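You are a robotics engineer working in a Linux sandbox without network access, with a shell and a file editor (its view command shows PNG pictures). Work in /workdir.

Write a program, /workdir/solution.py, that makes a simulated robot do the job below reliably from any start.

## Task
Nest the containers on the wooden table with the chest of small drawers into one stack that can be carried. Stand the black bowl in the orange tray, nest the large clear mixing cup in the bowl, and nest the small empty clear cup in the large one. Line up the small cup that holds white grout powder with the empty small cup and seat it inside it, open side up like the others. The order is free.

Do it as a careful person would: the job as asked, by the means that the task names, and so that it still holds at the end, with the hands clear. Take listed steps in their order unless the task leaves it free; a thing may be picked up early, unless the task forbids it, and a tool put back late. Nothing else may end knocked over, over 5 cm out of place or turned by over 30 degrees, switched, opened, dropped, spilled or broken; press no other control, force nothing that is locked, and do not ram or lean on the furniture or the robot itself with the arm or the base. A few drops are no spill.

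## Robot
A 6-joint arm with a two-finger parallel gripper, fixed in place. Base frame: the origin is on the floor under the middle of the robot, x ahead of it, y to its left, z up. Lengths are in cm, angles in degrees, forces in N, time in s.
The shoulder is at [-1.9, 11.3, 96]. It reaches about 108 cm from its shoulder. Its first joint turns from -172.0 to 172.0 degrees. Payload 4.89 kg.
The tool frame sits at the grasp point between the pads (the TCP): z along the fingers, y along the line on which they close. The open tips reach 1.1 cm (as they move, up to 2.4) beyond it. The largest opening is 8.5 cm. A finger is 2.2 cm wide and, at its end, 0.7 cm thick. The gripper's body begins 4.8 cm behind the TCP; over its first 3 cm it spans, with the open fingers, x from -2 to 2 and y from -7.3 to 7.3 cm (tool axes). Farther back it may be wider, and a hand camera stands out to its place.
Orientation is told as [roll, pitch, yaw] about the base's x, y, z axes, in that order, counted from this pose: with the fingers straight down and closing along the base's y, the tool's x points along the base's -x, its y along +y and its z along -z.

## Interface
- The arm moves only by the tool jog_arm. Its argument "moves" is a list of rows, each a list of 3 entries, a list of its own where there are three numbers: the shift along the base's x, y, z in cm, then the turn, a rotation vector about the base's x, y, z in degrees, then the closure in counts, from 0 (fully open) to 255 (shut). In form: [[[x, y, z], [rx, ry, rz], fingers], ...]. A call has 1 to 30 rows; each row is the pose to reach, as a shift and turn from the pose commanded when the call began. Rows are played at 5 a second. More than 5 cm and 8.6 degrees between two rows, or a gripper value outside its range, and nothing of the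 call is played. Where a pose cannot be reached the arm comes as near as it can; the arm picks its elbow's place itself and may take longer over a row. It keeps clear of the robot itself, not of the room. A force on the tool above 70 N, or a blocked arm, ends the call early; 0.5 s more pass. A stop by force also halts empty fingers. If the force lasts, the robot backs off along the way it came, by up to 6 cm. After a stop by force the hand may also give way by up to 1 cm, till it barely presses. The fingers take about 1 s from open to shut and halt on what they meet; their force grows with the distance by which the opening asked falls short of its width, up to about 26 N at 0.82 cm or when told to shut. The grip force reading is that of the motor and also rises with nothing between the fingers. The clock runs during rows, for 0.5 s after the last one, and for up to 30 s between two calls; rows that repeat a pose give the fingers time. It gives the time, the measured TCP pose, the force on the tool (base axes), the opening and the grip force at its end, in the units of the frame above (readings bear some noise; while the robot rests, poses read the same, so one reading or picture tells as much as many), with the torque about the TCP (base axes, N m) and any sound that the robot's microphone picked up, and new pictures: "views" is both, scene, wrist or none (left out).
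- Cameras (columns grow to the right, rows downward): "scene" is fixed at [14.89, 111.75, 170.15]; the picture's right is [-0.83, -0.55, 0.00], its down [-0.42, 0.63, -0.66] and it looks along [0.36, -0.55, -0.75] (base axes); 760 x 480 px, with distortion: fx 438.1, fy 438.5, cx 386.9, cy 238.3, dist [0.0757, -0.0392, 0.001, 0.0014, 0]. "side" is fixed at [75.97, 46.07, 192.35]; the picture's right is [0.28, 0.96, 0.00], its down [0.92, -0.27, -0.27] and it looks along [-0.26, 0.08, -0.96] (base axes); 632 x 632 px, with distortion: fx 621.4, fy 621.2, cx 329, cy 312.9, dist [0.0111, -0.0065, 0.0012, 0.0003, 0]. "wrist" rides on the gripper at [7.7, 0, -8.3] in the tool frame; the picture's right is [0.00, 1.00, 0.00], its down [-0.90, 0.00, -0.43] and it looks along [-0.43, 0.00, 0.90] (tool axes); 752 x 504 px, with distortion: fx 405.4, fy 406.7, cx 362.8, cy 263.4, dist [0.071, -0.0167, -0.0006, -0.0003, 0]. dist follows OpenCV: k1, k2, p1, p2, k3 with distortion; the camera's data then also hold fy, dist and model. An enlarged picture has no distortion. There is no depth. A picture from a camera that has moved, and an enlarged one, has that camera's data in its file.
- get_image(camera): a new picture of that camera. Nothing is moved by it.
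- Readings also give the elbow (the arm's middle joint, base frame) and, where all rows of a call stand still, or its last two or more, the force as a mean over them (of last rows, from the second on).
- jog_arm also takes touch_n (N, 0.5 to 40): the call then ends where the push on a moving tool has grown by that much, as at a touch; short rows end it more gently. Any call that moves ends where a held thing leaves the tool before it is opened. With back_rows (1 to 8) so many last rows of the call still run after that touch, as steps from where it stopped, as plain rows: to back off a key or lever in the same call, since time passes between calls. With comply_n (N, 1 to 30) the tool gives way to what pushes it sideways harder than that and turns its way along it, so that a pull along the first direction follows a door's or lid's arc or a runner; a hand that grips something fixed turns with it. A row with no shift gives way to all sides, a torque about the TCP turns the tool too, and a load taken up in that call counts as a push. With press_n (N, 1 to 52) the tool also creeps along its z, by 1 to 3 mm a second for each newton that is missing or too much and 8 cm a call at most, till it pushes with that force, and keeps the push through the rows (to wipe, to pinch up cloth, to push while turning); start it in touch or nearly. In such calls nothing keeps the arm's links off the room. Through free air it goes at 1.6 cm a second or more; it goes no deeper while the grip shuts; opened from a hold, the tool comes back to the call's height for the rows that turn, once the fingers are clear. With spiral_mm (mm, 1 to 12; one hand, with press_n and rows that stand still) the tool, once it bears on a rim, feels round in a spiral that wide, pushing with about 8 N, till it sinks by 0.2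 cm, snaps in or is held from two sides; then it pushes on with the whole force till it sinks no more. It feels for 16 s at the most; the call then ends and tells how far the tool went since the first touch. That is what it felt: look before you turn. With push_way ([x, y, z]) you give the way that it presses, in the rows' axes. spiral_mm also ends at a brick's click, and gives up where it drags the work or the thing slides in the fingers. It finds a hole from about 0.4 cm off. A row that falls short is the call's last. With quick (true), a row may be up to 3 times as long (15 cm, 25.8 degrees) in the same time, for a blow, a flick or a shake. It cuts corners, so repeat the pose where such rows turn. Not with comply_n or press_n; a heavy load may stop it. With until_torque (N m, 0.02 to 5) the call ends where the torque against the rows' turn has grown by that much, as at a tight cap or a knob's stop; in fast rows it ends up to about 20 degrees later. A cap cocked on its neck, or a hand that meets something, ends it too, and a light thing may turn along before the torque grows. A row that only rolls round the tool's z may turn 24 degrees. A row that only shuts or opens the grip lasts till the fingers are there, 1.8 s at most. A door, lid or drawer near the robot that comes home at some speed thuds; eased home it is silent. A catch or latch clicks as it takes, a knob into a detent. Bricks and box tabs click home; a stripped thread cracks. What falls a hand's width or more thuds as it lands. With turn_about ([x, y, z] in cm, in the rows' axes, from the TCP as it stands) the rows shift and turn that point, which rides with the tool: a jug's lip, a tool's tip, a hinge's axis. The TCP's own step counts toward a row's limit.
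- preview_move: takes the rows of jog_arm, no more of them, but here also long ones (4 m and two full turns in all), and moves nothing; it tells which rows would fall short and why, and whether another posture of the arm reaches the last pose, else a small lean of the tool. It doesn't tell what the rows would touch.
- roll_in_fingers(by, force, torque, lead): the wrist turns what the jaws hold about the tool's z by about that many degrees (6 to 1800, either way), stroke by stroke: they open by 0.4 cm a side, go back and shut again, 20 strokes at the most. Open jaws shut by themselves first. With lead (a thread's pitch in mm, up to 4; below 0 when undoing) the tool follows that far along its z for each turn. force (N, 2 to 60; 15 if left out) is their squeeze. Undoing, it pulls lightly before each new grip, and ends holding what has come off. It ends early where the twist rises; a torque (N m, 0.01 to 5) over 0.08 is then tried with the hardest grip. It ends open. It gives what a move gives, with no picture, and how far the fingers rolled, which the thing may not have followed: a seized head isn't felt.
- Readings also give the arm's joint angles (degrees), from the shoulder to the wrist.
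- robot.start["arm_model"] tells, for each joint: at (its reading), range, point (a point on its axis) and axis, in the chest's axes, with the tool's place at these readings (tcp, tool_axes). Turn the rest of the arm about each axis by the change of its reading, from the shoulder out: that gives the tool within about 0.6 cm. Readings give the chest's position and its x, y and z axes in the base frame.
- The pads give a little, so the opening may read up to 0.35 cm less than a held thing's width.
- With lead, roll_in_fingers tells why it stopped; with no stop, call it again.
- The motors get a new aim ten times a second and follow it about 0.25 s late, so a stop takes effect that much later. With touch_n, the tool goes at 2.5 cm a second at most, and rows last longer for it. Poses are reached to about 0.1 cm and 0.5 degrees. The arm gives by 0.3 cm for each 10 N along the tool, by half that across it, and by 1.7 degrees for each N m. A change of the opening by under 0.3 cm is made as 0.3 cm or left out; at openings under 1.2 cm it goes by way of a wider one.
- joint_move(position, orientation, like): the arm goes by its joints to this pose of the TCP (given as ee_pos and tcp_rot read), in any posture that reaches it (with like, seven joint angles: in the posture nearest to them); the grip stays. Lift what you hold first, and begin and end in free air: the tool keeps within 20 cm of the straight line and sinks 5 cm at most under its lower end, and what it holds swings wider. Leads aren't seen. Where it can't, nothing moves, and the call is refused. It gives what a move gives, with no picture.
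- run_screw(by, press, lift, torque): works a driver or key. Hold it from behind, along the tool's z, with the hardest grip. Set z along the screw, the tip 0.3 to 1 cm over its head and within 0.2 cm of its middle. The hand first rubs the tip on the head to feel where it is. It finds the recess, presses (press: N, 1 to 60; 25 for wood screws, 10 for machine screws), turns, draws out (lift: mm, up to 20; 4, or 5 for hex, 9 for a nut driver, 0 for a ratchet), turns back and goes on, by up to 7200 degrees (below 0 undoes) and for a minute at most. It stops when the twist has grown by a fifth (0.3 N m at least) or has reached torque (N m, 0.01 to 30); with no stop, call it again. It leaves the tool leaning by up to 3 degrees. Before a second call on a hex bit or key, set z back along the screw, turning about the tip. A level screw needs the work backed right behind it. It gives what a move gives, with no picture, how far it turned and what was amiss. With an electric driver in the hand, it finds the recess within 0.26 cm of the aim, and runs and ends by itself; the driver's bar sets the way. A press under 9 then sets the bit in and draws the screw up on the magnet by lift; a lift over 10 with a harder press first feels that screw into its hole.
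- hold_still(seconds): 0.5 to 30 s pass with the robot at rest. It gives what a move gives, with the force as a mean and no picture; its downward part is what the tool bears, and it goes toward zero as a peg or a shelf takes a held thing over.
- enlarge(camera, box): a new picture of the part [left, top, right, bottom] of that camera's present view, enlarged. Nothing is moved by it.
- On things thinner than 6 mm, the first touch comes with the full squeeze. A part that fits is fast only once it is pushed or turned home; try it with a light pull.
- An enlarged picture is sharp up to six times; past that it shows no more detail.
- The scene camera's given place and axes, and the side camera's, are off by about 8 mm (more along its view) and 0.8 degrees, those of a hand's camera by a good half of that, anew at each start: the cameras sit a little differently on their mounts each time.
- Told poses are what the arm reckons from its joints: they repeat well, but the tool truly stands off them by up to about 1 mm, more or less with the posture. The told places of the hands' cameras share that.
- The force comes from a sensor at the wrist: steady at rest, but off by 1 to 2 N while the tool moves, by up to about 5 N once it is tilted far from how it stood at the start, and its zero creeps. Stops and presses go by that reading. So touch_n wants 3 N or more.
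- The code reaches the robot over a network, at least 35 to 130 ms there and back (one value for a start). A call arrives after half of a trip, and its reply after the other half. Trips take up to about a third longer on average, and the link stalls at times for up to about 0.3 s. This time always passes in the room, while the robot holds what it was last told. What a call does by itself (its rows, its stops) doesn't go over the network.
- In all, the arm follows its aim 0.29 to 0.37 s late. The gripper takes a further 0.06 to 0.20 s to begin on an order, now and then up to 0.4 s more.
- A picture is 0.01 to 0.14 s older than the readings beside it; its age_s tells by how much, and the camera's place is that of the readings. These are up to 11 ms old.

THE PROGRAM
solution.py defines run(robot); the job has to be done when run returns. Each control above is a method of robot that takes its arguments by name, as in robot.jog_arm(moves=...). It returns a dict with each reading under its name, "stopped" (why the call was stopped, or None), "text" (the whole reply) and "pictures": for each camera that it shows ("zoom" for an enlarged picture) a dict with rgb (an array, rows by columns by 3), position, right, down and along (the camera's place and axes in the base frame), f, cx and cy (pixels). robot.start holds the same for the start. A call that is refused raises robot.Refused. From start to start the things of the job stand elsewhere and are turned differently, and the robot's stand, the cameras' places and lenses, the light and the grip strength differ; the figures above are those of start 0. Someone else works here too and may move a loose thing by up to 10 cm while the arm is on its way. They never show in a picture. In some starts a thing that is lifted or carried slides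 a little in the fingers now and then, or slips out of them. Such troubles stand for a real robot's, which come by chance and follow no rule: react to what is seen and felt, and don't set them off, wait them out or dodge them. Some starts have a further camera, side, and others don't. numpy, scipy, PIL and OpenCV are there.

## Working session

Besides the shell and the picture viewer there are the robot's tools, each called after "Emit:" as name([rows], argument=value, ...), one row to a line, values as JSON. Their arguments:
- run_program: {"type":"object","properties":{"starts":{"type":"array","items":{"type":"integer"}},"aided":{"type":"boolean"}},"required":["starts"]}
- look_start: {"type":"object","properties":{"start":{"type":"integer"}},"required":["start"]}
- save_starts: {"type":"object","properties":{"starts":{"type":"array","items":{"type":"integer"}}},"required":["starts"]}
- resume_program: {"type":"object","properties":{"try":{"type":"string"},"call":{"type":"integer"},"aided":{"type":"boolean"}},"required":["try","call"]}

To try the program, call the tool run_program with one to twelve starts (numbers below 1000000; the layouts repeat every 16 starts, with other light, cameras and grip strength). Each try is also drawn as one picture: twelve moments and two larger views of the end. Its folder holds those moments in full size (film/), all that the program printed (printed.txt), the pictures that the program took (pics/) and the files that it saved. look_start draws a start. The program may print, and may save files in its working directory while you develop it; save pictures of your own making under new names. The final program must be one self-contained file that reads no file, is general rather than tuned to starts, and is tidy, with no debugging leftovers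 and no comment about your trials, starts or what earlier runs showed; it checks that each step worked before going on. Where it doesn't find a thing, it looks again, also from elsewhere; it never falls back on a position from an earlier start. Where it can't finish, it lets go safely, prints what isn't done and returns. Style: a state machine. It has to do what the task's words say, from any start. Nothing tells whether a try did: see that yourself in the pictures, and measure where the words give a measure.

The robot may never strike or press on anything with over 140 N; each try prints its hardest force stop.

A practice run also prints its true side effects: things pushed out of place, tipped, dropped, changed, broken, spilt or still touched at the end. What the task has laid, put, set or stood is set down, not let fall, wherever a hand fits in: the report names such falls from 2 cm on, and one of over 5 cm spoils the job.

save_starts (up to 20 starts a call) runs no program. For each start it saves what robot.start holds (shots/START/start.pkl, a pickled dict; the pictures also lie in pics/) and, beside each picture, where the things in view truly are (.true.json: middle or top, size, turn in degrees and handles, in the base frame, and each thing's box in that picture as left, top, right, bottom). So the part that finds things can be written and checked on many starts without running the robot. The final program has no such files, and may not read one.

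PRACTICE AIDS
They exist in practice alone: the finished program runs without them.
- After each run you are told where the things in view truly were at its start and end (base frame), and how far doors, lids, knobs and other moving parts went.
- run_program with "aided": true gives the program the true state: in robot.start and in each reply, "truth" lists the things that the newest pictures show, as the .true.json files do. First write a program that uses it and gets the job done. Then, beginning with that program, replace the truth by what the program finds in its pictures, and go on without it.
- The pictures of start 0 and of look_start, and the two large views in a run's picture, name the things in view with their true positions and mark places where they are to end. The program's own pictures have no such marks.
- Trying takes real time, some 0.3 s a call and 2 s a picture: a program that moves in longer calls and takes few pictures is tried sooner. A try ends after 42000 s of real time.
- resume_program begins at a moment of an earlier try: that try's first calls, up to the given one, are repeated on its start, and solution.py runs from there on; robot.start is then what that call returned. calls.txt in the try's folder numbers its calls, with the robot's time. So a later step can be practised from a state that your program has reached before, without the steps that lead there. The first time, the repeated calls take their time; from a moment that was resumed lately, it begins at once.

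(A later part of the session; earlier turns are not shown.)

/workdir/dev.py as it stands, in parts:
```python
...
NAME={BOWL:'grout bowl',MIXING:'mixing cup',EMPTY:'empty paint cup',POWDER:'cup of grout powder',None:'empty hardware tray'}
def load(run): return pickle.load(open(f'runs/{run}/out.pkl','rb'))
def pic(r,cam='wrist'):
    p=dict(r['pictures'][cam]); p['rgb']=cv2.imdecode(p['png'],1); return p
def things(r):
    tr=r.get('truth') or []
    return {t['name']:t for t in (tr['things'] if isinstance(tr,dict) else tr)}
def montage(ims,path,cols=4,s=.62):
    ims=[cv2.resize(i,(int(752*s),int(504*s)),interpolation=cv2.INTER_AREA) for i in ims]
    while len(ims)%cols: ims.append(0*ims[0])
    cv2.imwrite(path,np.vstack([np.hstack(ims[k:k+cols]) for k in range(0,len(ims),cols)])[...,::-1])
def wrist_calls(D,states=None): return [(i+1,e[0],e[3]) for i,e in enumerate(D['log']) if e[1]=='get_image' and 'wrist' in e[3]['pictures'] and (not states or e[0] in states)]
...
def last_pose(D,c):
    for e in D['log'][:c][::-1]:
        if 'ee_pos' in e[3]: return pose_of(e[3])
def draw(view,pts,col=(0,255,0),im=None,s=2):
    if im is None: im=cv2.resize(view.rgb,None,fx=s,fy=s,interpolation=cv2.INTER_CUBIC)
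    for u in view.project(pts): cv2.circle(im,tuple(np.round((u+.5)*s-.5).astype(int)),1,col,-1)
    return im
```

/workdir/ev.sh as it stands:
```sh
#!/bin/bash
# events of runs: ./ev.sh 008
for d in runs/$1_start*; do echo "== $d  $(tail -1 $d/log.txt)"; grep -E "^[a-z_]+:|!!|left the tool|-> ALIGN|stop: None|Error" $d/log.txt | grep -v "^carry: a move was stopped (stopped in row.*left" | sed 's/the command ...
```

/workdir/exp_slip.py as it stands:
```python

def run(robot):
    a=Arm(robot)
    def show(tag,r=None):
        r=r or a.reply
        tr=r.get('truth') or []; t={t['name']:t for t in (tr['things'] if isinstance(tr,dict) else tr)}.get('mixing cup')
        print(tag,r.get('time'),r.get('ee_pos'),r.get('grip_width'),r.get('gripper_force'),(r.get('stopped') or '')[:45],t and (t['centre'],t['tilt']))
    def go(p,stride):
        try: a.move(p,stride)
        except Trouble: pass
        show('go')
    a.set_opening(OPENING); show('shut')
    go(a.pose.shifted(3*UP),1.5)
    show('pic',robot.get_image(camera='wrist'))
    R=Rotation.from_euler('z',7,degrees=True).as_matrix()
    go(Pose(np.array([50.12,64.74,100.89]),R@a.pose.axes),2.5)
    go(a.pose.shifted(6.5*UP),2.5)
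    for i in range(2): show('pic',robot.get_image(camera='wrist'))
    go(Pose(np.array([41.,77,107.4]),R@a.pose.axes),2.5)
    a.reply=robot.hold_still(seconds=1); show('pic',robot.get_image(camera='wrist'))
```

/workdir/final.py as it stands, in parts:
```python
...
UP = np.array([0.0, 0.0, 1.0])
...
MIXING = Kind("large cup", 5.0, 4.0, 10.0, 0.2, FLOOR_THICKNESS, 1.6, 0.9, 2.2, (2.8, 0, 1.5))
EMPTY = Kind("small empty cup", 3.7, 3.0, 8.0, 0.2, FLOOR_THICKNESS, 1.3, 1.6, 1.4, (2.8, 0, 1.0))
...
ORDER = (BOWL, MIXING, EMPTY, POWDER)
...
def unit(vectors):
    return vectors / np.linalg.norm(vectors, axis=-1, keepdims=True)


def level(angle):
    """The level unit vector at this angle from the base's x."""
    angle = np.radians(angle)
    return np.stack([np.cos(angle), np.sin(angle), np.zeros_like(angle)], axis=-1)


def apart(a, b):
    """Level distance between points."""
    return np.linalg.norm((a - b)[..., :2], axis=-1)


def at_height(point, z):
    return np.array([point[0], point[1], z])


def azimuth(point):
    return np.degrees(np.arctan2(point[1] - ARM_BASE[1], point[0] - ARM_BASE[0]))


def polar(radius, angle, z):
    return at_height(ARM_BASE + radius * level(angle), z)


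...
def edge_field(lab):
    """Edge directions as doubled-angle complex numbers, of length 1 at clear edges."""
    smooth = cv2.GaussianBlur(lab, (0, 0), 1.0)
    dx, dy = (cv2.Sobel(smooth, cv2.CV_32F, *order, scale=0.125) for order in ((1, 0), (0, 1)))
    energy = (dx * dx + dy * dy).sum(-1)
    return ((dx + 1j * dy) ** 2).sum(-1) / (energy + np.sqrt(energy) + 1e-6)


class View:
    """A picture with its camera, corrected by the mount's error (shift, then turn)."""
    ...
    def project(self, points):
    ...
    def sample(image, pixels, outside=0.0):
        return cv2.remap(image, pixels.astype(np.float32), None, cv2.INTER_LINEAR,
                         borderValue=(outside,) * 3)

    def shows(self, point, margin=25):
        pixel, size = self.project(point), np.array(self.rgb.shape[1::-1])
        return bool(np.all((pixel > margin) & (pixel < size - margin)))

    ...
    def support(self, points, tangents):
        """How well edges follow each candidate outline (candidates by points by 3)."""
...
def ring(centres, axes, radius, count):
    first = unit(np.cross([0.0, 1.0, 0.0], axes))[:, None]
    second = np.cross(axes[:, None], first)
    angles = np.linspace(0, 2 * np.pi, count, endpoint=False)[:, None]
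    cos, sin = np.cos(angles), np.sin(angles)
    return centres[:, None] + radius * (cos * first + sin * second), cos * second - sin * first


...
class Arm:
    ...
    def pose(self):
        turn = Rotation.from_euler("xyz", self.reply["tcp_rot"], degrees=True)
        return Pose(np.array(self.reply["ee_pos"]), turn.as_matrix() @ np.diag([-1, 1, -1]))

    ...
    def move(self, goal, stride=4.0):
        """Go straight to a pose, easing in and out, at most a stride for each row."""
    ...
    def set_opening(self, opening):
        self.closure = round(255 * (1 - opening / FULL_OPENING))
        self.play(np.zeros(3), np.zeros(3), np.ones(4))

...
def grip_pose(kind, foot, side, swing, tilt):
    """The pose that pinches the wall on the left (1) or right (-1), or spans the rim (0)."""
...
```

Emit:
run_program(starts=[1,5,10,11], aided=true)

```text
start 1: the program ran to its end; ended at 246 s after 128 calls; force stops 0; side effects: none; picture: runs/013_start1/film.png
truly, at the start (base frame, cm): grout bowl middle [47.7, 74.8, 91.8], turned -64.0 degrees; empty hardware tray middle [37.7, 92.2, 89.2], turned -42.0 degrees; mixing cup middle [65.2, 59.8, 93.0], turned -75.0 degrees; empty paint cup middle [72.3, 49.7, 92.0], turned -45.0 degrees; cup of grout powder middle [80.1, 43.0, 92.0], turned -45.0 degrees
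truly, at the end (base frame, cm): grout bowl middle [37.5, 92.1, 92.2], turned -54.0 degrees; empty hardware tray middle [37.6, 92.2, 89.2], turned -42.0 degrees; mixing cup middle [37.0, 91.9, 93.8], turned -52.0 degrees; empty paint cup middle [37.6, 91.8, 93.2], turned -18.0 degrees; cup of grout powder middle [37.6, 91.8, 97.6], turned -3.0 degrees
truly, parts that move: old hardware drawer slides from 0 (shut) to 160 (open) mm: 0 at the start, 0 to 0 on the way, 0 at the end; tees drawer slides from 0 (shut) to 160 (open) mm: 0 at the start, 0 to 0 on the way, 0 at the end; yellow nuts drawer slides from 0 (shut) to 160 (open) mm: 0 at the start, 0 to 0 on the way, 0 at the end; braces drawer slides from 0 (shut) to 160 (open) mm: 0 at the start, 0 to 0 on the way, 0 at the end; red nuts drawer slides from 0 (shut) to 160 (open) mm: 0 at the start, 0 to 0 on the way, 0 at the end; dowels drawer slides from 0 (shut) to 160 (open) mm: 0 at the start, 0 to 0 on the way, 0 at the end; crimp rings drawer slides from 0 (shut) to 160 (open) mm: 0 at the start, 0 to 0 on the way, 0 at the end; brass hinges drawer slides from 0 (shut) to 160 (open) mm: 0 at the start, 0 to 0 on the way, 0 at the end
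Done: all containers are nested in one stack.

start 5: the program ran to its end; ended at 272 s after 148 calls; force stops 0; side effects: none; picture: runs/013_start5/film.png
truly, at the start (base frame, cm): grout bowl middle [58.2, 69.0, 91.8], turned -150.0 degrees; empty hardware tray middle [42.0, 79.3, 89.2], turned -128.0 degrees; mixing cup middle [75.9, 55.6, 93.0], turned -147.0 degrees; empty paint cup middle [80.9, 43.2, 92.0], turned 151.0 degrees; cup of grout powder middle [87.1, 35.9, 92.0], turned -45.0 degrees
truly, at the end (base frame, cm): grout bowl middle [42.1, 79.3, 92.2], turned -137.0 degrees; empty hardware tray middle [42.1, 79.3, 89.2], turned -128.0 degrees; mixing cup middle [42.1, 79.5, 93.8], turned -120.0 degrees; empty paint cup middle [42.7, 79.4, 93.2], turned -167.0 degrees; cup of grout powder middle [42.7, 79.4, 97.4], turned -7.0 degrees
truly, parts that move: old hardware drawer slides from 0 (shut) to 160 (open) mm: 0 at the start, 0 to 0 on the way, 0 at the end; yellow nuts drawer slides from 0 (shut) to 160 (open) mm: 0 at the start, 0 to 0 on the way, 0 at the end; tees drawer slides from 0 (shut) to 160 (open) mm: 0 at the start, 0 to 0 on the way, 0 at the end; elbows drawer slides from 0 (shut) to 160 (open) mm: 0 at the start, 0 to 0 on the way, 0 at the end; braces drawer slides from 0 (shut) to 160 (open) mm: 0 at the start, 0 to 0 on the way, 0 at the end; red nuts drawer slides from 0 (shut) to 160 (open) mm: 0 at the start, 0 to 0 on the way, 0 at the end; brass hinges drawer slides from 0 (shut) to 160 (open) mm: 0 at the start, 0 to 0 on the way, 0 at the end; dowels drawer slides from 0 (shut) to 160 (open) mm: 0 at the start, 0 to 0 on the way, 0 at the end
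Done: all containers are nested in one stack.

start 10: the program ran to its end; ended at 282 s after 171 calls; force stops 0; side effects: empty cup tipped; picture: runs/013_start10/film.png
truly, at the start (base frame, cm): grout bowl middle [52.4, 64.4, 91.8], turned 93.0 degrees; empty hardware tray middle [34.0, 81.8, 89.2], turned -114.0 degrees; mixing cup middle [60.3, 47.6, 93.0], turned -45.0 degrees; empty paint cup middle [70.8, 41.7, 92.0], turned -23.0 degrees; cup of grout powder middle [76.5, 32.4, 92.0], turned -45.0 degrees
truly, at the end (base frame, cm): grout bowl middle [34.0, 81.8, 92.2], turned 111.0 degrees; empty hardware tray middle [34.1, 81.8, 89.2], turned -114.0 degrees; mixing cup middle [33.9, 81.7, 93.8], turned -16.0 degrees; empty paint cup middle [42.4, 67.6, 91.3], turned 60.0 degrees; cup of grout powder middle [76.5, 32.4, 92.0], turned -45.0 degrees
truly, parts that move: old hardware drawer slides from 0 (shut) to 160 (open) mm: 0 at the start, 0 to 0 on the way, 0 at the end; yellow nuts drawer slides from 0 (shut) to 160 (open) mm: 0 at the start, 0 to 0 on the way, 0 at the end; elbows drawer slides from 0 (shut) to 160 (open) mm: 0 at the start, 0 to 0 on the way, 0 at the end; tees drawer slides from 0 (shut) to 160 (open) mm: 0 at the start, 0 to 0 on the way, 0 at the end; red nuts drawer slides from 0 (shut) to 160 (open) mm: 0 at the start, 0 to 0 on the way, 0 at the end; nickel hinges drawer slides from 0 (shut) to 160 (open) mm: 0 at the start, 0 to 0 on the way, 0 at the end; braces drawer slides from 0 (shut) to 160 (open) mm: 0 at the start, 0 to 0 on the way, 0 at the end; catches drawer slides from 0 (shut) to 160 (open) mm: 0 at the start, 0 to 0 on the way, 0 at the end
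Not done: the cup of powder is not in the small empty cup.

start 11: the program ran to its end; ended at 246 s after 139 calls; force stops 0; side effects: none; picture: runs/013_start11/film.png
truly, at the start (base frame, cm): grout bowl middle [49.0, 66.0, 91.8], turned -45.0 degrees; empty hardware tray middle [38.8, 82.5, 89.2], turned 161.0 degrees; mixing cup middle [60.3, 54.7, 93.0], turned -45.0 degrees; empty paint cup middle [72.9, 51.0, 92.0], turned 70.0 degrees; cup of grout powder middle [76.6, 39.4, 92.0], turned -45.0 degrees
truly, at the end (base frame, cm): grout bowl middle [38.8, 82.5, 92.2], turned -35.0 degrees; empty hardware tray middle [38.8, 82.5, 89.2], turned 161.0 degrees; mixing cup middle [38.6, 82.5, 93.8], turned -29.0 degrees; empty paint cup middle [39.2, 82.6, 93.2], turned 99.0 degrees; cup of grout powder middle [39.2, 82.5, 97.5], turned -6.0 degrees
truly, parts that move: old hardware drawer slides from 0 (shut) to 160 (open) mm: 0 at the start, 0 to 0 on the way, 0 at the end; yellow nuts drawer slides from 0 (shut) to 160 (open) mm: 0 at the start, 0 to 0 on the way, 0 at the end; tees drawer slides from 0 (shut) to 160 (open) mm: 0 at the start, 0 to 0 on the way, 0 at the end; catches drawer slides from 0 (shut) to 160 (open) mm: 0 at the start, 0 to 0 on the way, 0 at the end; elbows drawer slides from 0 (shut) to 160 (open) mm: 0 at the start, 0 to 0 on the way, 0 at the end; nickel hinges drawer slides from 0 (shut) to 160 (open) mm: 0 at the start, 0 to 0 on the way, 0 at the end; braces drawer slides from 0 (shut) to 160 (open) mm: 0 at the start, 0 to 0 on the way, 0 at the end; red nuts drawer slides from 0 (shut) to 160 (open) mm: 0 at the start, 0 to 0 on the way, 0 at the end
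Done: all containers are nested in one stack.
```

```bash
cd /workdir && ./ev.sh 013 12; sed -n '/GRASP  (call [6-9][0-9]/,$p' runs/013_start10/log.txt | cut -c1-190 | head -70
```

```text
== runs/013_start1  Done: all containers are nested in one stack.
== runs/013_start10  Not done: the cup of powder is not in the small empty cup.
   call 85 stop: stopped in row 17: the held thing left the tool; 
   call 105 stop: stopped in row 6: the held thing left the tool; 
   !! moved empty paint cup [53.0, 63.4, 92.0] -> [56.9, 57.2, 92.0] tilt 0 call 115
grasp: the small empty cup has moved
   call 135 stop: stopped in row 6: the held thing left the tool; 
locate: the small empty cup is no longer where it was
survey: the small empty cup is not to be seen standing on the table
survey: the small empty cup is not to be seen standing on the table
== runs/013_start11  Done: all containers are nested in one stack.
   !! moved mixing cup [60.3, 54.7, 93.0] -> [54.9, 59.4, 93.0] tilt 0 call 50
grasp: the large cup has moved
== runs/013_start5  Done: all containers are nested in one stack.
   call 85 stop: stopped in row 17: the held thing left the tool; 
GRASP  (call 75, t=134)
    Grip(side=1, tilt=30, swing=3, final_swing=3) width 0.64 force 30.3
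CARRY  (call 82, t=144)
    held small empty cup sup 0.43 foot [70.75 41.64 91.00] tilt 1.4 | err [-0.03 -0.01 -0.10] true tilt 2 in tool [-3.85 2.90 8.05] w 0.64
   call 85 stop: stopped in row 17: the held thing left the tool; the commanded pose is now the measured one  [1.10 0.80 1.00]
carry: a move was stopped (stopped in row 17: the held thing left the tool; the commanded pose is now the measured one)
RECOVER  (call 85, t=150)
CHECK_STACK  (call 87, t=154)
    tray sup 0.42 foot [34.16 81.94 88.00] tilt 0.0 | err [0.06 0.14 0.05] true tilt 0
    black bowl sup 0.85 foot [33.90 81.75 88.33] tilt 0.0 | err [-0.10 -0.05 -0.07] true tilt 0
    large cup sup 0.78 foot [33.84 81.73 88.80] tilt 0.0 | err [-0.06 0.03 0.00] true tilt 0
LOCATE  (call 91, t=159)
    small empty cup sup 0.66 foot [55.71 60.12 88.00] tilt 0.0 | err [-0.09 0.02 -0.00] true tilt 0
LOCATE  (call 93, t=162)
    small empty cup sup 0.73 foot [55.74 60.10 88.00] tilt 0.0 | err [-0.06 0.00 -0.00] true tilt 0
GRASP  (call 95, t=164)
    Grip(side=1, tilt=30, swing=3, final_swing=3) width 0.64 force 30.9
CARRY  (call 102, t=175)
    held small empty cup sup 0.46 foot [55.59 60.07 91.10] tilt 0.7 | err [-0.15 0.05 0.00] true tilt 2 in tool [-3.88 2.83 7.98] w 0.64
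   call 105 stop: stopped in row 6: the held thing left the tool; the commanded pose is now the measured one  [1.70 1.40 1.30]
carry: a move was stopped (stopped in row 6: the held thing left the tool; the commanded pose is now the measured one)
RECOVER  (call 105, t=178)
CHECK_STACK  (call 107, t=182)
    tray sup 0.43 foot [33.56 81.95 88.00] tilt 0.0 | err [-0.54 0.15 0.05] true tilt 0
    black bowl sup 0.87 foot [33.90 81.75 88.35] tilt 0.0 | err [-0.10 -0.05 -0.05] true tilt 0
    large cup sup 0.78 foot [33.88 81.73 88.84] tilt 0.0 | err [-0.02 0.03 0.04] true tilt 0
LOCATE  (call 111, t=187)
    small empty cup sup 0.73 foot [52.90 63.39 88.00] tilt 0.0 | err [-0.10 -0.01 -0.00] true tilt 0
GRASP  (call 113, t=190)
   !! moved empty paint cup [53.0, 63.4, 92.0] -> [56.9, 57.2, 92.0] tilt 0 call 115
grasp: the small empty cup has moved
RECOVER  (call 116, t=195)
CHECK_STACK  (call 116, t=195)
    tray sup 0.42 foot [33.36 81.82 88.00] tilt 0.0 | err [-0.74 0.02 0.05] true tilt 0
    black bowl sup 0.86 foot [33.90 81.75 88.36] tilt 0.0 | err [-0.10 -0.05 -0.04] true tilt 0
    large cup sup 0.78 foot [33.83 81.72 88.86] tilt 0.0 | err [-0.07 0.02 0.06] true tilt 0
LOCATE  (call 120, t=201)
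    small empty cup sup 0.61 foot [56.80 57.25 88.00] tilt 0.0 | err [-0.10 0.05 -0.00] true tilt 0
LOCATE  (call 122, t=204)
    small empty cup sup 0.67 foot [56.82 57.23 88.00] tilt 0.0 | err [-0.08 0.03 -0.00] true tilt 0
GRASP  (call 124, t=206)
    Grip(side=1, tilt=30, swing=3, final_swing=3) width 0.64 force 30.3
CARRY  (call 131, t=217)
    held small empty cup sup 0.42 foot [56.84 57.06 91.01] tilt 1.2 | err [-0.02 0.01 -0.19] true tilt 2 in tool [-3.89 2.86 8.14] w 0.64
   call 135 stop: stopped in row 6: the held thing left the tool; the commanded pose is now the measured one  [1.00 0.90 1.00]
carry: a move was stopped (stopped in row 6: the held thing left the tool; the commanded pose is now the measured one)
RECOVER  (call 135, t=223)
CHECK_STACK  (call 137, t=227)
    tray sup 0.42 foot [33.87 82.04 88.00] tilt 0.0 | err [-0.23 0.24 0.05] true tilt 0
    black bowl sup 0.86 foot [33.88 81.74 88.34] tilt 0.0 | err [-0.12 -0.06 -0.06] true tilt 0
    large cup sup 0.77 foot [33.86 81.73 88.82] tilt 0.0 | err [-0.04 0.03 0.02] true tilt 0
LOCATE  (call 141, t=232)
locate: the small empty cup is no longer where it was
RECOVER  (call 143, t=235)
CHECK_STACK  (call 143, t=235)
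    tray sup 0.42 foot [33.49 81.80 88.00] tilt 0.0 | err [-0.61 0.00 0.05] true tilt 0
    black bowl sup 0.86 foot [33.90 81.76 88.35] tilt 0.0 | err [-0.10 -0.04 -0.05] true tilt 0
    large cup sup 0.79 foot [33.85 81.75 88.80] tilt 0.0 | err [-0.05 0.05 0.00] true tilt 0
LOCATE  (call 147, t=241)
SURVEY  (call 147, t=241)
survey: the small empty cup is not to be seen standing on the table
RECOVER  (call 157, t=255)
CHECK_STACK  (call 157, t=255)
    tray sup 0.42 foot [33.40 81.85 88.00] tilt 0.0 | err [-0.70 0.05 0.05] true tilt 0
    black bowl sup 0.86 foot [33.91 81.75 88.36] tilt 0.0 | err [-0.09 -0.05 -0.04] true tilt 0
    large cup sup 0.78 foot [33.86 81.72 88.85] tilt 0.0 | err [-0.04 0.02 0.05] true tilt 0
LOCATE  (call 161, t=268)
SURVEY  (call 161, t=268)
survey: the small empty cup is not to be seen standing on the table
Not done: the small empty cup is not in the large cup.
```

```bash
cd /workdir && python3 - <<'E'
from dev import *
import glob
for d in sorted(glob.glob('runs/00[89]_start*')+glob.glob('runs/013_start*')):
    D=load(d[5:]); out=[]; cur=None
    for i,e in enumerate(D['log']):
        r=e[3]; j=r['_job']
        if e[0]=='grasp' and e[1]=='get_image': cur=None; first=True
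        if e[1]=='get_image' and e[0] in('grasp','carry','align') and j['n']<4:
            t=things(r).get(NAME[ORDER[j['n']]])
            if not t: continue
            p=last_pose(D,i+1); c=(np.array(t['centre'])-p.place)@p.axes
            if e[0]=='grasp': base=c; continue
            dd=c-base
            if np.linalg.norm(dd)>0.4: out.append('%s c%d %s d=%s tilt %s'%(ORDER[j['n']].name,i+1,e[0],np.round(dd,1),t['tilt']))
        if r.get('stopped') and 'left the tool' in r['stopped']: out.append('DROP %s c%d'%(ORDER[j['n']].name,i+1))
    print(d[5:],'; '.join(out))
E
```

```text
008_start0 
008_start1 black bowl c34 carry d=[0.3 0.1 0.6] tilt 5; black bowl c36 align d=[-0.  -0.   1.1] tilt 1; DROP large cup c59
008_start13 large cup c72 align d=[ 0.7 -0.1  0.5] tilt 7; cup of powder c124 carry d=[ 0.4 -0.  -0.1] tilt 3
008_start2 
009_start10 DROP small empty cup c96
009_start11 DROP large cup c59
009_start12 
009_start14 
009_start15 
009_start3 cup of powder c115 carry d=[ 0.5 -0.1 -0.2] tilt 5; cup of powder c117 align d=[ 0.5 -0.  -0.2] tilt 1
009_start4 
009_start5 DROP large cup c67
009_start6 
009_start7 
009_start8 
009_start9 
013_start1 large cup c61 carry d=[0.4 0.  0.2] tilt 1
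013_start10 DROP small empty cup c85; DROP small empty cup c105; DROP small empty cup c135
013_start11 cup of powder c126 carry d=[ 0.2 -0.3  0.1] tilt 3
013_start5 DROP small empty cup c85
```

```bash
cd /workdir && python3 - <<'E'
s=open('exp_slip.py').read()
s=s.replace("    a.set_opening(OPENING); show('shut')\n","""    a.set_opening(2.8)
    a.move(grip_pose(replace(MIXING,grip_depth=DEPTH),np.array([60.33,54.66,87.96]),1,3,30),1.0)
    dz=a.pose.place[2]-97.81
    a.set_opening(OPENING); show('shut')
""").replace("100.89]","100.89+dz]").replace("107.4]","107.4+dz]")
open('exp_slip3.py','w').write(s)
E
(cat final.py; echo "OPENING=0; DEPTH=3.6"; cat exp_slip3.py) > solution.py && echo ok
```

```text
ok
```

Emit:
resume_program(try="009_start11", call=53, aided=true)

```text
start 11: the program ran to its end; ended at 110 s after 12 calls; force stops 0; side effects: cup is still touched; cup does not stay where it was left; picture: runs/014_start11/film.png
truly, at the start (base frame, cm): grout bowl middle [49.0, 66.0, 91.8], turned -45.0 degrees; empty hardware tray middle [38.8, 82.5, 89.2], turned 161.0 degrees; mixing cup middle [60.3, 54.7, 93.0], turned -45.0 degrees; empty paint cup middle [72.9, 51.0, 92.0], turned 70.0 degrees; cup of grout powder middle [76.6, 39.4, 92.0], turned -45.0 degrees
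truly, at the end (base frame, cm): grout bowl middle [38.8, 82.7, 92.2], turned -33.0 degrees; empty hardware tray middle [38.8, 82.6, 89.2], turned 161.0 degrees; mixing cup middle [45.8, 74.2, 99.5], turned -32.0 degrees; empty paint cup middle [72.9, 51.0, 92.0], turned 70.0 degrees; cup of grout powder middle [76.6, 39.4, 92.0], turned -45.0 degrees; braces drawer middle [61.0, 99.9, 108.4], slid to 0.0 (shut 0.0, open 16.0); brass hinges drawer middle [61.0, 99.9, 99.9], slid to 0.0 (shut 0.0, open 16.0); red nuts drawer middle [61.0, 99.9, 116.9], slid to 0.0 (shut 0.0, open 16.0); brass knobs drawer middle [61.0, 99.9, 91.4], slid to 0.0 (shut 0.0, open 16.0); elbows drawer middle [73.0, 87.9, 108.4], slid to 0.0 (shut 0.0, open 16.0); nickel hinges drawer middle [73.0, 87.9, 99.9], slid to 0.0 (shut 0.0, open 16.0); crimp ring middle [49.2, 109.0, 115.5], turned -49.0 degrees; yellow nuts drawer middle [73.0, 87.9, 116.9], slid to 0.0 (shut 0.0, open 16.0); dowels drawer middle [49.0, 111.9, 108.4], slid to 0.0 (shut 0.0, open 16.0); worktop sample middle [15.4, 98.9, 93.0], turned -37.0 degrees; black hinges drawer middle [49.0, 111.9, 99.9], slid to 0.0 (shut 0.0, open 16.0)
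truly, parts that move: catches drawer slides from 0 (shut) to 160 (open) mm: 0 at the start, 0 to 0 on the way, 0 at the end; spare drawer slides from 0 (shut) to 160 (open) mm: 0 at the start, 0 to 0 on the way, 0 at the end; nickel hinges drawer slides from 0 (shut) to 160 (open) mm: 0 at the start, 0 to 0 on the way, 0 at the end; nickel knobs drawer slides from 0 (shut) to 160 (open) mm: 0 at the start, 0 to 0 on the way, 0 at the end; tees drawer slides from 0 (shut) to 160 (open) mm: 0 at the start, 0 to 0 on the way, 0 at the end; elbows drawer slides from 0 (shut) to 160 (open) mm: 0 at the start, 0 to 0 on the way, 0 at the end; old hardware drawer slides from 0 (shut) to 160 (open) mm: 0 at the start, 0 to 0 on the way, 0 at the end; yellow nuts drawer slides from 0 (shut) to 160 (open) mm: 0 at the start, 0 to 0 on the way, 0 at the end
shut 98.7 [56.78, 57.73, 96.51] 0.79 24.7  ([60.1, 54.8, 93.1], 1)
go 100.5 [56.79, 57.73, 99.45] 0.79 24.9  ([60.1, 54.8, 96.0], 1)
pic None None None None  ([60.1, 54.8, 96.0], 1)
go 102.9 [50.14, 64.73, 99.67] 0.4 21.0  ([55.1, 61.2, 93.8], 14)
go 104.8 [50.13, 64.71, 106.06] 0.35 20.7  ([54.4, 61.6, 99.2], 5)
pic None None None None  ([54.4, 61.6, 99.2], 5)
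pic None None None None  ([54.4, 61.6, 99.2], 5)
go 108.0 [41.07, 77.01, 106.11] 0.35 20.5  ([45.8, 74.2, 99.5], 7)
pic None None None None  ([45.8, 74.2, 99.5], 7)
```

```bash
cd /workdir && grep -h -B1 -e '-> ' runs/009_start*/log.txt runs/013_start*/log.txt | grep -v '^--' | sed 's/stopped in row \([0-9]*\):.*got/row \1/' | paste - - | grep "small empty" | cut -c1-190; python3 - <<'E'
from dev import *
D=load('013_start1'); W=wrist_calls(D); print([(c,s) for c,s,r in W])
E
python3 dev.py 013_start1 78 93
```

```text
   call 125 stop: row 9  [1.10 1.00 1.20]	    -> RELEASE foot-seat [0.09 -0.01 0.31] small empty cup sup 0.50 foot [34.43 81.89 89.52] tilt 0.2 | err [-0.18 -0.11 -0.08] true tilt 1
   call 94 stop: row 9  [1.00 -0.50 0.10]	    -> RELEASE foot-seat [0.05 0.01 0.40] small empty cup sup 0.50 foot [36.81 81.00 89.69] tilt 0.1 | err [0.01 0.00 -0.01] true tilt 1
   call 94 stop: row 9  [0.60 0.30 0.10]	    -> RELEASE foot-seat [0.03 -0.05 0.33] small empty cup sup 0.49 foot [43.02 84.03 89.64] tilt 0.3 | err [0.10 -0.08 0.14] true tilt 1
   call 94 stop: row 10  [0.90 -0.20 0.70]	    -> RELEASE foot-seat [-0.01 -0.01 0.30] small empty cup sup 0.46 foot [38.77 85.53 89.57] tilt 0.2 | err [0.08 0.04 0.07] true tilt 1
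   call 94 stop: row 11  [0.70 0.50 1.60]	    -> RELEASE foot-seat [-0.02 -0.00 0.22] small empty cup sup 0.46 foot [32.68 84.82 89.50] tilt 0.4 | err [-0.09 0.02 0.10] true tilt 1
   call 119 stop: row 6  [-0.20 -0.30 -0.40]	    -> RELEASE foot-seat [0.01 -0.05 0.82] small empty cup sup 0.44 foot [42.77 82.78 90.06] tilt 0.2 | err [-0.04 -0.02 -0.04] true tilt 0
   call 94 stop: row 11  [0.20 0.50 -0.30]	    -> RELEASE foot-seat [0.04 -0.04 0.14] small empty cup sup 0.53 foot [33.26 86.07 89.55] tilt 0.2 | err [-0.03 -0.03 0.25] true tilt 1
   call 94 stop: row 5  [1.40 1.90 -1.50]	    -> RELEASE foot-seat [-0.07 0.09 0.96] small empty cup sup 0.47 foot [34.29 85.79 90.28] tilt 0.2 | err [0.19 -0.02 0.18] true tilt 1
   call 94 stop: row 9  [0.40 0.20 -0.50]	    -> RELEASE foot-seat [-0.02 -0.08 0.29] small empty cup sup 0.45 foot [43.54 83.25 89.57] tilt 0.1 | err [-0.07 -0.25 -0.03] true tilt 3
   call 103 stop: row 10  [-0.30 -0.70 -1.00]	    -> RELEASE foot-seat [-0.02 0.05 0.19] small empty cup sup 0.47 foot [31.85 87.13 89.15] tilt 0.2 | err [-0.03 0.03 -0.25] true tilt 0
   call 94 stop: row 10  [-0.50 0.70 0.60]	    -> RELEASE foot-seat [-0.03 -0.04 0.24] small empty cup sup 0.47 foot [38.07 92.14 89.69] tilt 0.4 | err [0.04 0.04 0.09] true tilt 3
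   call 105 stop: row 10  [0.30 -0.10 -0.60]	    -> RELEASE foot-seat [0.02 -0.03 0.20] small empty cup sup 0.47 foot [39.43 82.43 89.35] tilt 0.3 | err [0.04 -0.05 -0.15] true tilt 0
   call 114 stop: row 8  [0.00 -1.60 0.90]	    -> RELEASE foot-seat [0.03 0.01 0.46] small empty cup sup 0.47 foot [42.67 79.47 89.69] tilt 0.2 | err [-0.04 -0.02 -0.01] true tilt 1
[(7, 'calibrate'), (9, 'calibrate'), (11, 'calibrate'), (13, 'calibrate'), (15, 'calibrate'), (17, 'calibrate'), (19, 'check_stack'), (21, 'locate'), (24, 'grasp'), (27, 'grasp'), (30, 'carry'), (34, 'carry'), (36, 'align'), (44, 'check_stack'), (46, 'check_stack'), (48, 'locate'), (51, 'grasp'), (54, 'grasp'), (57, 'carry'), (61, 'carry'), (63, 'align'), (71, 'check_stack'), (73, 'check_stack'), (75, 'locate'), (78, 'grasp'), (81, 'grasp'), (84, 'carry'), (88, 'carry'), (90, 'align'), (98, 'check_stack'), (100, 'check_stack'), (102, 'locate'), (105, 'grasp'), (108, 'grasp'), (111, 'carry'), (115, 'carry'), (117, 'align'), (125, 'check_stack'), (127, 'check_stack')]
```

View /tmp/m.png

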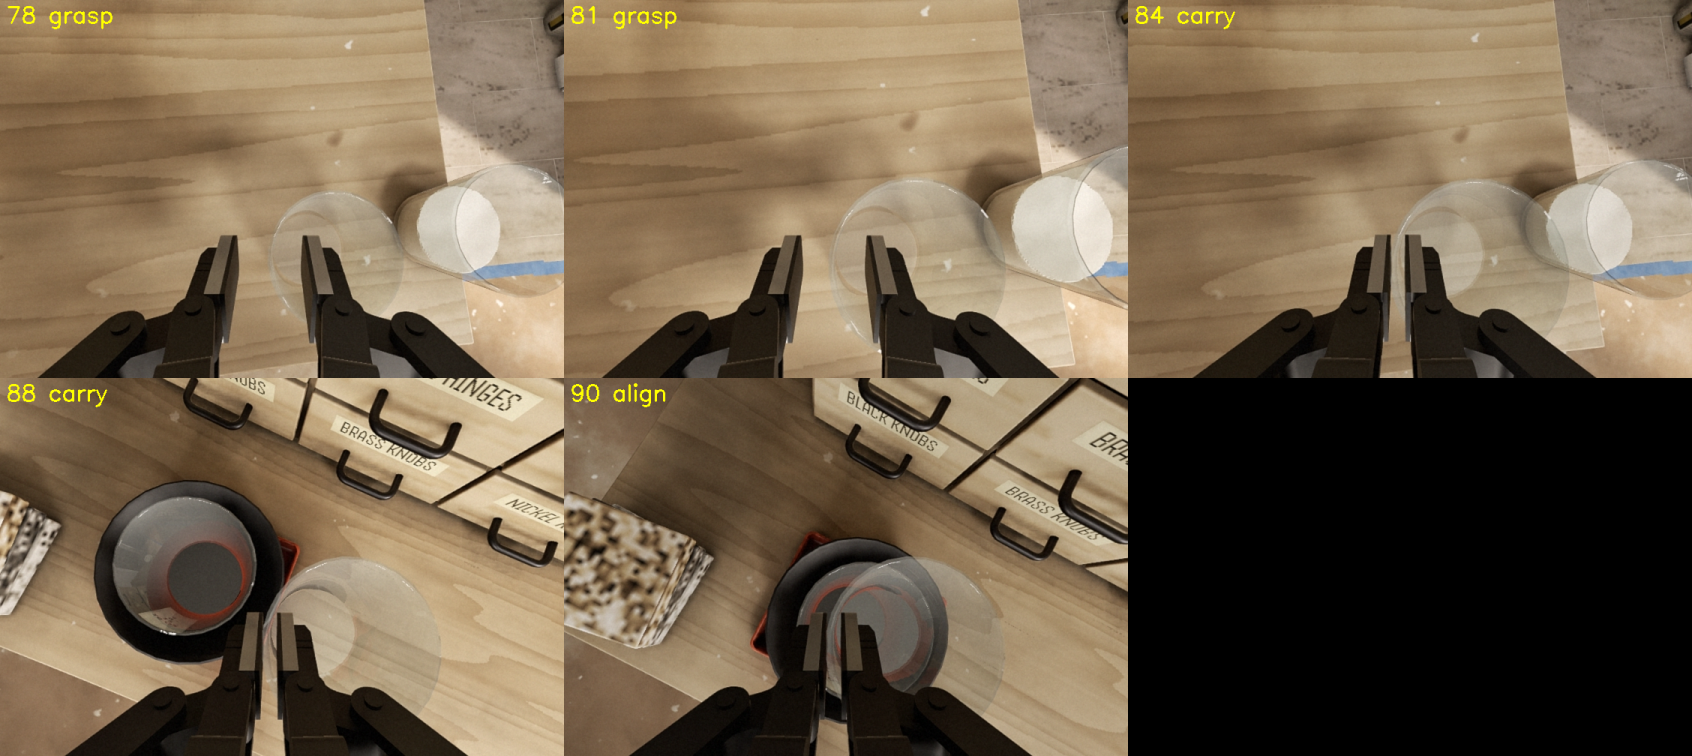

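```bash
cd /workdir && cat > t9.py <<'E'
from dev import *
import copy
def lying_pose(kind, middles, headings):
    slope=np.arctan(kind.taper)
    axes=np.cos(slope)*level(headings)+np.sin(slope)*UP
    return middles+(kind.base*np.cos(slope))*UP-np.cos(slope)*level(headings)*kind.height/2, axes
def lying_outline(kind,feet,axes,eye,n=12):
    parts=[ring(feet+kind.height*axes,axes,kind.rim-kind.wall/4,3*n), ring(feet,axes,kind.base,2*n)]
    along=((eye-feet)*axes).sum(1,keepdims=True)
    across=eye-feet-along*axes
    cos=np.clip((kind.base+kind.taper*along)/np.linalg.norm(across,axis=1,keepdims=True),-1,1)
    h=np.linspace(0.05,0.95,n)[:,None]*kind.height
    for sign in(-1,1):
        radial=cos*unit(across)+sign*np.sqrt(1-cos**2)*np.cross(axes,unit(across))
        wall=(axes+kind.taper*radial)[:,None]
        parts.append(((feet+kind.base*radial)[:,None]+h*wall, wall+0*h))
    return [np.concatenate(p,axis=1) for p in zip(*parts)]
def fit(views,kind,mid,head,spread):
    rnd=np.random.default_rng(0); spread=np.array(spread); mean,shape=np.zeros(3),np.eye(3)
    for _ in range(9):
        tr=rnd.multivariate_normal(mean,shape,300); tr[0]=mean; o=tr*spread
        f,a=lying_pose(kind,mid+o[:,:2]@np.eye(3)[:2],head+o[:,2])
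        s=np.mean([v.support(*lying_outline(kind,f,a,v.origin,20)) for v in views],axis=0)
        el=tr[np.argsort(0.004*(tr**2).sum(1)-s)[:30]]; mean,shape=el.mean(0),.9*np.cov(el.T)+.1*shape
    o=mean*spread
    return s[0],mid+[o[0],o[1],0],head+o[2]
def soften(v,px):
    w=copy.copy(v); w.edges=cv2.GaussianBlur(v.edges,(0,0),px); return w
def search(views,kind,near,reach,step=1.0,hs=15,px=4,count=8):
    g=np.arange(-reach,reach+.01,step); grid=near+np.stack([*np.meshgrid(g,g),np.zeros((len(g),)*2)],-1).reshape(-1,3)
    soft=[soften(v,px) for v in views]; H=np.arange(0,360,hs); S=[]
    for h in H:
        f,a=lying_pose(kind,grid,np.full(len(grid),float(h)))
        S.append(np.sum([np.maximum(v.support(*lying_outline(kind,f,a,v.origin,6)),0) for v in soft],axis=0))
    S=np.array(S).reshape(len(H),len(g),len(g))
    pk=np.argwhere(S==maximum_filter(S,(3,3,3),mode='wrap')); pk=pk[np.argsort(-S[tuple(pk.T)])[:count]]
    return [(S[tuple(p)],grid.reshape(len(g),len(g),3)[p[1],p[2]],H[p[0]]) for p in pk]
CASES=[('008_start1',MIXING),('009_start5',MIXING),('009_start11',MIXING),('013_start10',EMPTY)]
if __name__=='__main__':
  ims=[]
  for run,kind in CASES:
    D=load(run); W=[w for w in wrist_calls(D,['survey'])][:5]
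    tr=[things(r).get(NAME[kind]) for c,s,r in W]; c=np.array([t for t in tr if t][-1]['centre'])
    views=[View(pic(r),D['mount']) for _,_,r in W]
    t0=time.time(); C=search(views,kind,at_height(c+[5.3,-4.4,0],D['table']),25); print(run,c,'t=%.1f'%(time.time()-t0))
    res=[]
    for s,m,h in C:
        vs=[v for v in views if v.shows(m+4*UP)]
        if not vs: continue
        r=fit(vs,kind,m,h,[.5,.5,7]); res.append((r,vs)); print('   %.2f'%s,m,h,'->','%.2f'%r[0],r[1],'%.0f'%r[2],len(vs),[round(float(v.support(*lying_outline(kind,*lying_pose(kind,r[1][None],np.array([r[2]])),v.origin,20))[0]),2) for v in vs])
    r,vs=max(res,key=lambda x:x[0][0])
    for v in (vs*3)[:3]:
        p=lying_outline(kind,*lying_pose(kind,r[1][None],np.array([r[2]])),v.origin,8)[0][0]
        im=draw(v,p,(255,0,0),s=3); u=((v.project(r[1]+4*UP))*3).astype(int); im=cv2.getRectSubPix(im,(600,400),tuple(map(float,u))); ims.append(im)
  montage(ims,'/tmp/m.png',cols=3,s=.62)
E
python3 t9.py
```

```text
008_start1 [44.3 73.6 92.5] t=2.3
   0.72 [37.6  89.2  88.11] 315 -> 0.32 [38.09 88.96 88.11] 320 3 [0.48, 0.23, 0.26]
   0.70 [44.6  74.2  88.11] 180 -> 0.58 [44.21 73.81 88.11] 174 3 [0.64, 0.6, 0.5]
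   0.59 [39.6  89.2  88.11] 225 -> 0.28 [39.61 89.23 88.11] 223 3 [0.33, 0.29, 0.23]
   0.56 [36.6  92.2  88.11] 300 -> 0.24 [36.42 91.8  88.11] 302 3 [0.2, 0.27, 0.25]
   0.53 [37.6  89.2  88.11] 135 -> 0.24 [37.86 89.26 88.11] 136 3 [0.27, 0.25, 0.22]
   0.52 [43.6  74.2  88.11] 0 -> 0.27 [43.75 74.16 88.11] -0 3 [0.28, 0.26, 0.27]
   0.51 [40.6  51.2  88.11] 30 -> 0.22 [40.73 50.92 88.11] 37 3 [0.17, 0.22, 0.28]
   0.49 [73.6  48.2  88.11] 330 -> 0.18 [73.45 47.49 88.11] 334 3 [0.13, 0.18, 0.24]
009_start5 [63.5 62.9 92.5] t=2.2
   0.84 [63.8  63.5  88.07] 135 -> 0.64 [63.55 62.87 88.07] 130 3 [0.58, 0.68, 0.67]
   0.59 [63.8  63.5  88.07] 315 -> 0.28 [63.1  63.54 88.07] 313 3 [0.25, 0.2, 0.37]
   0.54 [46.8  43.5  88.07] 45 -> 0.37 [46.83 43.06 88.07] 46 1 [0.37]
   0.52 [45.8  45.5  88.07] 30 -> 0.20 [45.81 45.86 88.07] 29 2 [0.11, 0.29]
   0.48 [46.8  47.5  88.07] 30 -> 0.22 [47.   46.82 88.07] 30 3 [0.17, 0.22, 0.26]
   0.47 [89.8  63.5  88.07] 165 -> 0.19 [89.42 63.16 88.07] 163 3 [0.29, 0.13, 0.14]
   0.46 [43.8  76.5  88.07] 225 -> 0.22 [43.21 76.44 88.07] 228 3 [0.08, 0.3, 0.29]
   0.44 [73.8  47.5  88.07] 345 -> 0.14 [73.65 47.93 88.07] 340 3 [0.13, 0.16, 0.14]
009_start11 [43.4 61.8 92.4] t=2.2
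   0.62 [40.7  79.4  87.96] 345 -> 0.29 [40.58 79.76 87.96] 342 3 [0.09, 0.5, 0.27]
   0.60 [35.7  81.4  87.96] 165 -> 0.28 [35.73 81.34 87.96] 164 3 [0.31, 0.24, 0.29]
   0.56 [43.7  62.4  87.96] 180 -> 0.50 [43.31 61.78 87.96] 184 3 [0.55, 0.55, 0.4]
   0.55 [64.7  82.4  87.96] 285 -> 0.18 [64.36 82.19 87.96] 283 2 [0.13, 0.23]
   0.54 [37.7  82.4  87.96] 300 -> 0.24 [37.12 81.77 87.96] 298 3 [0.17, 0.25, 0.29]
   0.54 [72.7  53.4  87.96] 285 -> 0.21 [72.52 53.68 87.96] 279 3 [0.24, 0.2, 0.19]
   0.53 [70.7  53.4  87.96] 300 -> 0.18 [71.21 53.19 87.96] 304 3 [0.15, 0.16, 0.24]
   0.50 [73.7  48.4  87.96] 105 -> 0.18 [74.06 48.23 87.96] 113 3 [0.18, 0.17, 0.2]
013_start10 [42.4 67.6 91.3] t=2.2
   0.69 [41.7 67.2 88. ] 150 -> 0.59 [42.27 67.66 88.  ] 157 3 [0.61, 0.56, 0.6]
   0.51 [60.7 82.2 88. ] 300 -> 0.22 [61.2  81.71 88.  ] 291 2 [0.12, 0.31]
   0.51 [38.7 49.2 88. ] 45 -> 0.23 [38.78 49.14 88.  ] 41 1 [0.23]
   0.51 [58.7 84.2 88. ] 315 -> 0.28 [58.99 84.4  88.  ] 317 2 [0.37, 0.19]
   0.50 [30.7 78.2 88. ] 150 -> 0.24 [30.15 78.79 88.  ] 152 3 [0.3, 0.18, 0.25]
   0.50 [25.7 76.2 88. ] 30 -> 0.19 [25.79 75.61 88.  ] 27 2 [0.18, 0.19]
```

View /tmp/m.png

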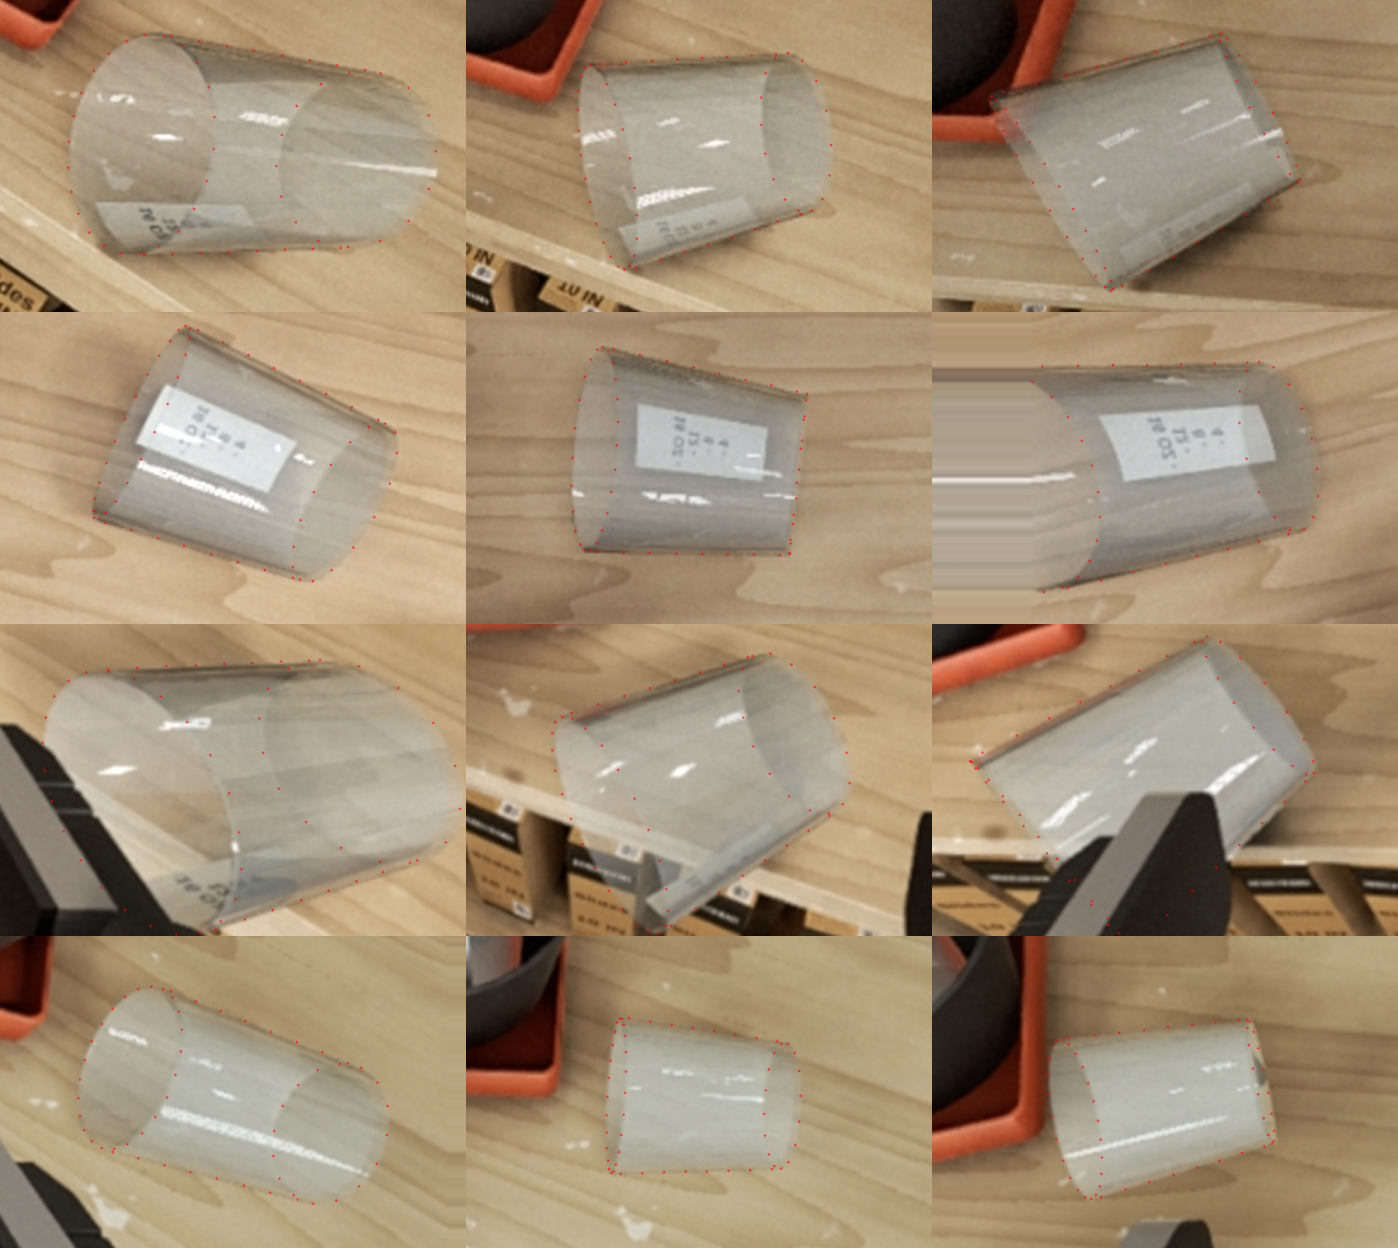

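```bash
cd /workdir && cat > t10.py <<'E'
from dev import *
import glob,re
n=np.array([1,1,0])/2**.5; seen=set()
for d in sorted(glob.glob('runs/00[89]_start*')):
    D=load(d[5:]); W=wrist_calls(D,['calibrate'])[2:]
    T={}
    for c,s,r in W: T.update(things(r))
    dr=[np.array(t['centre'])@n for k,t in T.items() if 'drawer' in k]
    hs=[t for k,t in T.items() if 'drawer' in k][0]
    if not seen: print(hs); seen.add(1)
    hn=[np.array(h['centre'] if isinstance(h,dict) and 'centre' in h else h)@n for k,t in T.items() if 'drawer' in k for h in ([t['handle']] if 'handle' in t else [])]
    views=[View(pic(r),D['mount']) for _,_,r in W]
    tray=at_height(T[NAME[None]]['centre'],D['table'])
    mid=polar(80,azimuth(tray)-25,D['table'])
    steps=np.arange(-25,25,.2); grid=mid+np.stack([*np.meshgrid(steps,steps),np.zeros((len(steps),)*2)],-1)
    f=0
    for v in views:
        with np.errstate(invalid='ignore'): f=f+np.nan_to_num(edge_field(v.sample(v.lab,v.project(grid),np.nan)))
    m=np.median(dr)
    print(d[5:],'normal %.1f'%(np.degrees(np.angle(f.sum()))/2),'coh %.2f'%(abs(f.sum())/abs(f).sum()),'drawer mid %.1f'%m,'rel:',[round(float(np.array(T[NAME[k]]['centre'])@n-m),1) for k in (None,)+ORDER], 'dist',[round(float(apart(np.array(T[NAME[k]]['centre']),tray))) for k in ORDER])
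E
python3 t10.py
```

```text
{'name': 'old hardware drawer', 'centre': [88.6, 79.4, 116.9], 'handles': [[80.0, 70.8, 116.6]], 'moves': 'slides', 'axis': [-0.71, -0.71, 0.0], 'now': 0.0, 'shut_open': [0.0, 16.0]}
008_start0 normal 46.0 coh 0.40 drawer mid 118.8 rel: [-27.2, -26.6, -31.5, -35.0, -31.8] dist [22, 37, 50, 60]
008_start1 normal 45.0 coh 0.38 drawer mid 118.7 rel: [-26.9, -32.1, -30.3, -32.5, -31.7] dist [20, 42, 55, 65]
008_start13 normal 48.6 coh 0.37 drawer mid 118.8 rel: [-32.6, -25.5, -27.2, -29.3, -31.8] dist [27, 43, 54, 64]
008_start2 normal 46.9 coh 0.43 drawer mid 118.8 rel: [-33.0, -32.5, -35.1, -32.5, -31.8] dist [28, 43, 56, 66]
009_start10 normal 45.6 coh 0.42 drawer mid 108.8 rel: [-26.9, -26.2, -32.5, -29.2, -31.7] dist [25, 43, 54, 65]
009_start11 normal 48.3 coh 0.38 drawer mid 113.8 rel: [-28.0, -32.5, -32.5, -26.2, -31.7] dist [19, 35, 46, 57]
009_start12 normal 48.8 coh 0.34 drawer mid 113.8 rel: [-31.0, -30.6, -32.5, -29.0, -31.7] dist [24, 40, 53, 63]
009_start14 normal 47.8 coh 0.38 drawer mid 118.8 rel: [-29.4, -26.4, -32.5, -25.6, -31.8] dist [22, 39, 51, 61]
009_start15 normal 48.2 coh 0.44 drawer mid 113.8 rel: [-26.4, -32.5, -36.3, -28.3, -31.7] dist [27, 43, 53, 65]
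009_start3 normal 45.3 coh 0.40 drawer mid 113.8 rel: [-31.0, -32.5, -29.5, -36.1, -31.7] dist [25, 40, 52, 64]
009_start4 normal 46.2 coh 0.38 drawer mid 118.8 rel: [-30.3, -26.9, -32.5, -25.1, -31.8] dist [26, 43, 55, 65]
009_start5 normal 47.0 coh 0.34 drawer mid 118.8 rel: [-33.0, -28.8, -25.8, -31.0, -31.8] dist [19, 41, 53, 63]
009_start6 normal 45.6 coh 0.42 drawer mid 113.8 rel: [-29.7, -32.5, -32.5, -25.5, -31.7] dist [26, 42, 54, 64]
009_start7 normal 48.5 coh 0.38 drawer mid 113.8 rel: [-29.3, -33.1, -28.7, -32.5, -31.8] dist [23, 40, 53, 63]
009_start8 normal 47.0 coh 0.39 drawer mid 118.8 rel: [-29.4, -27.7, -37.3, -26.2, -31.8] dist [26, 43, 49, 65]
009_start9 normal 45.8 coh 0.41 drawer mid 113.8 rel: [-30.0, -28.8, -35.3, -35.6, -31.7] dist [26, 42, 55, 66]
```

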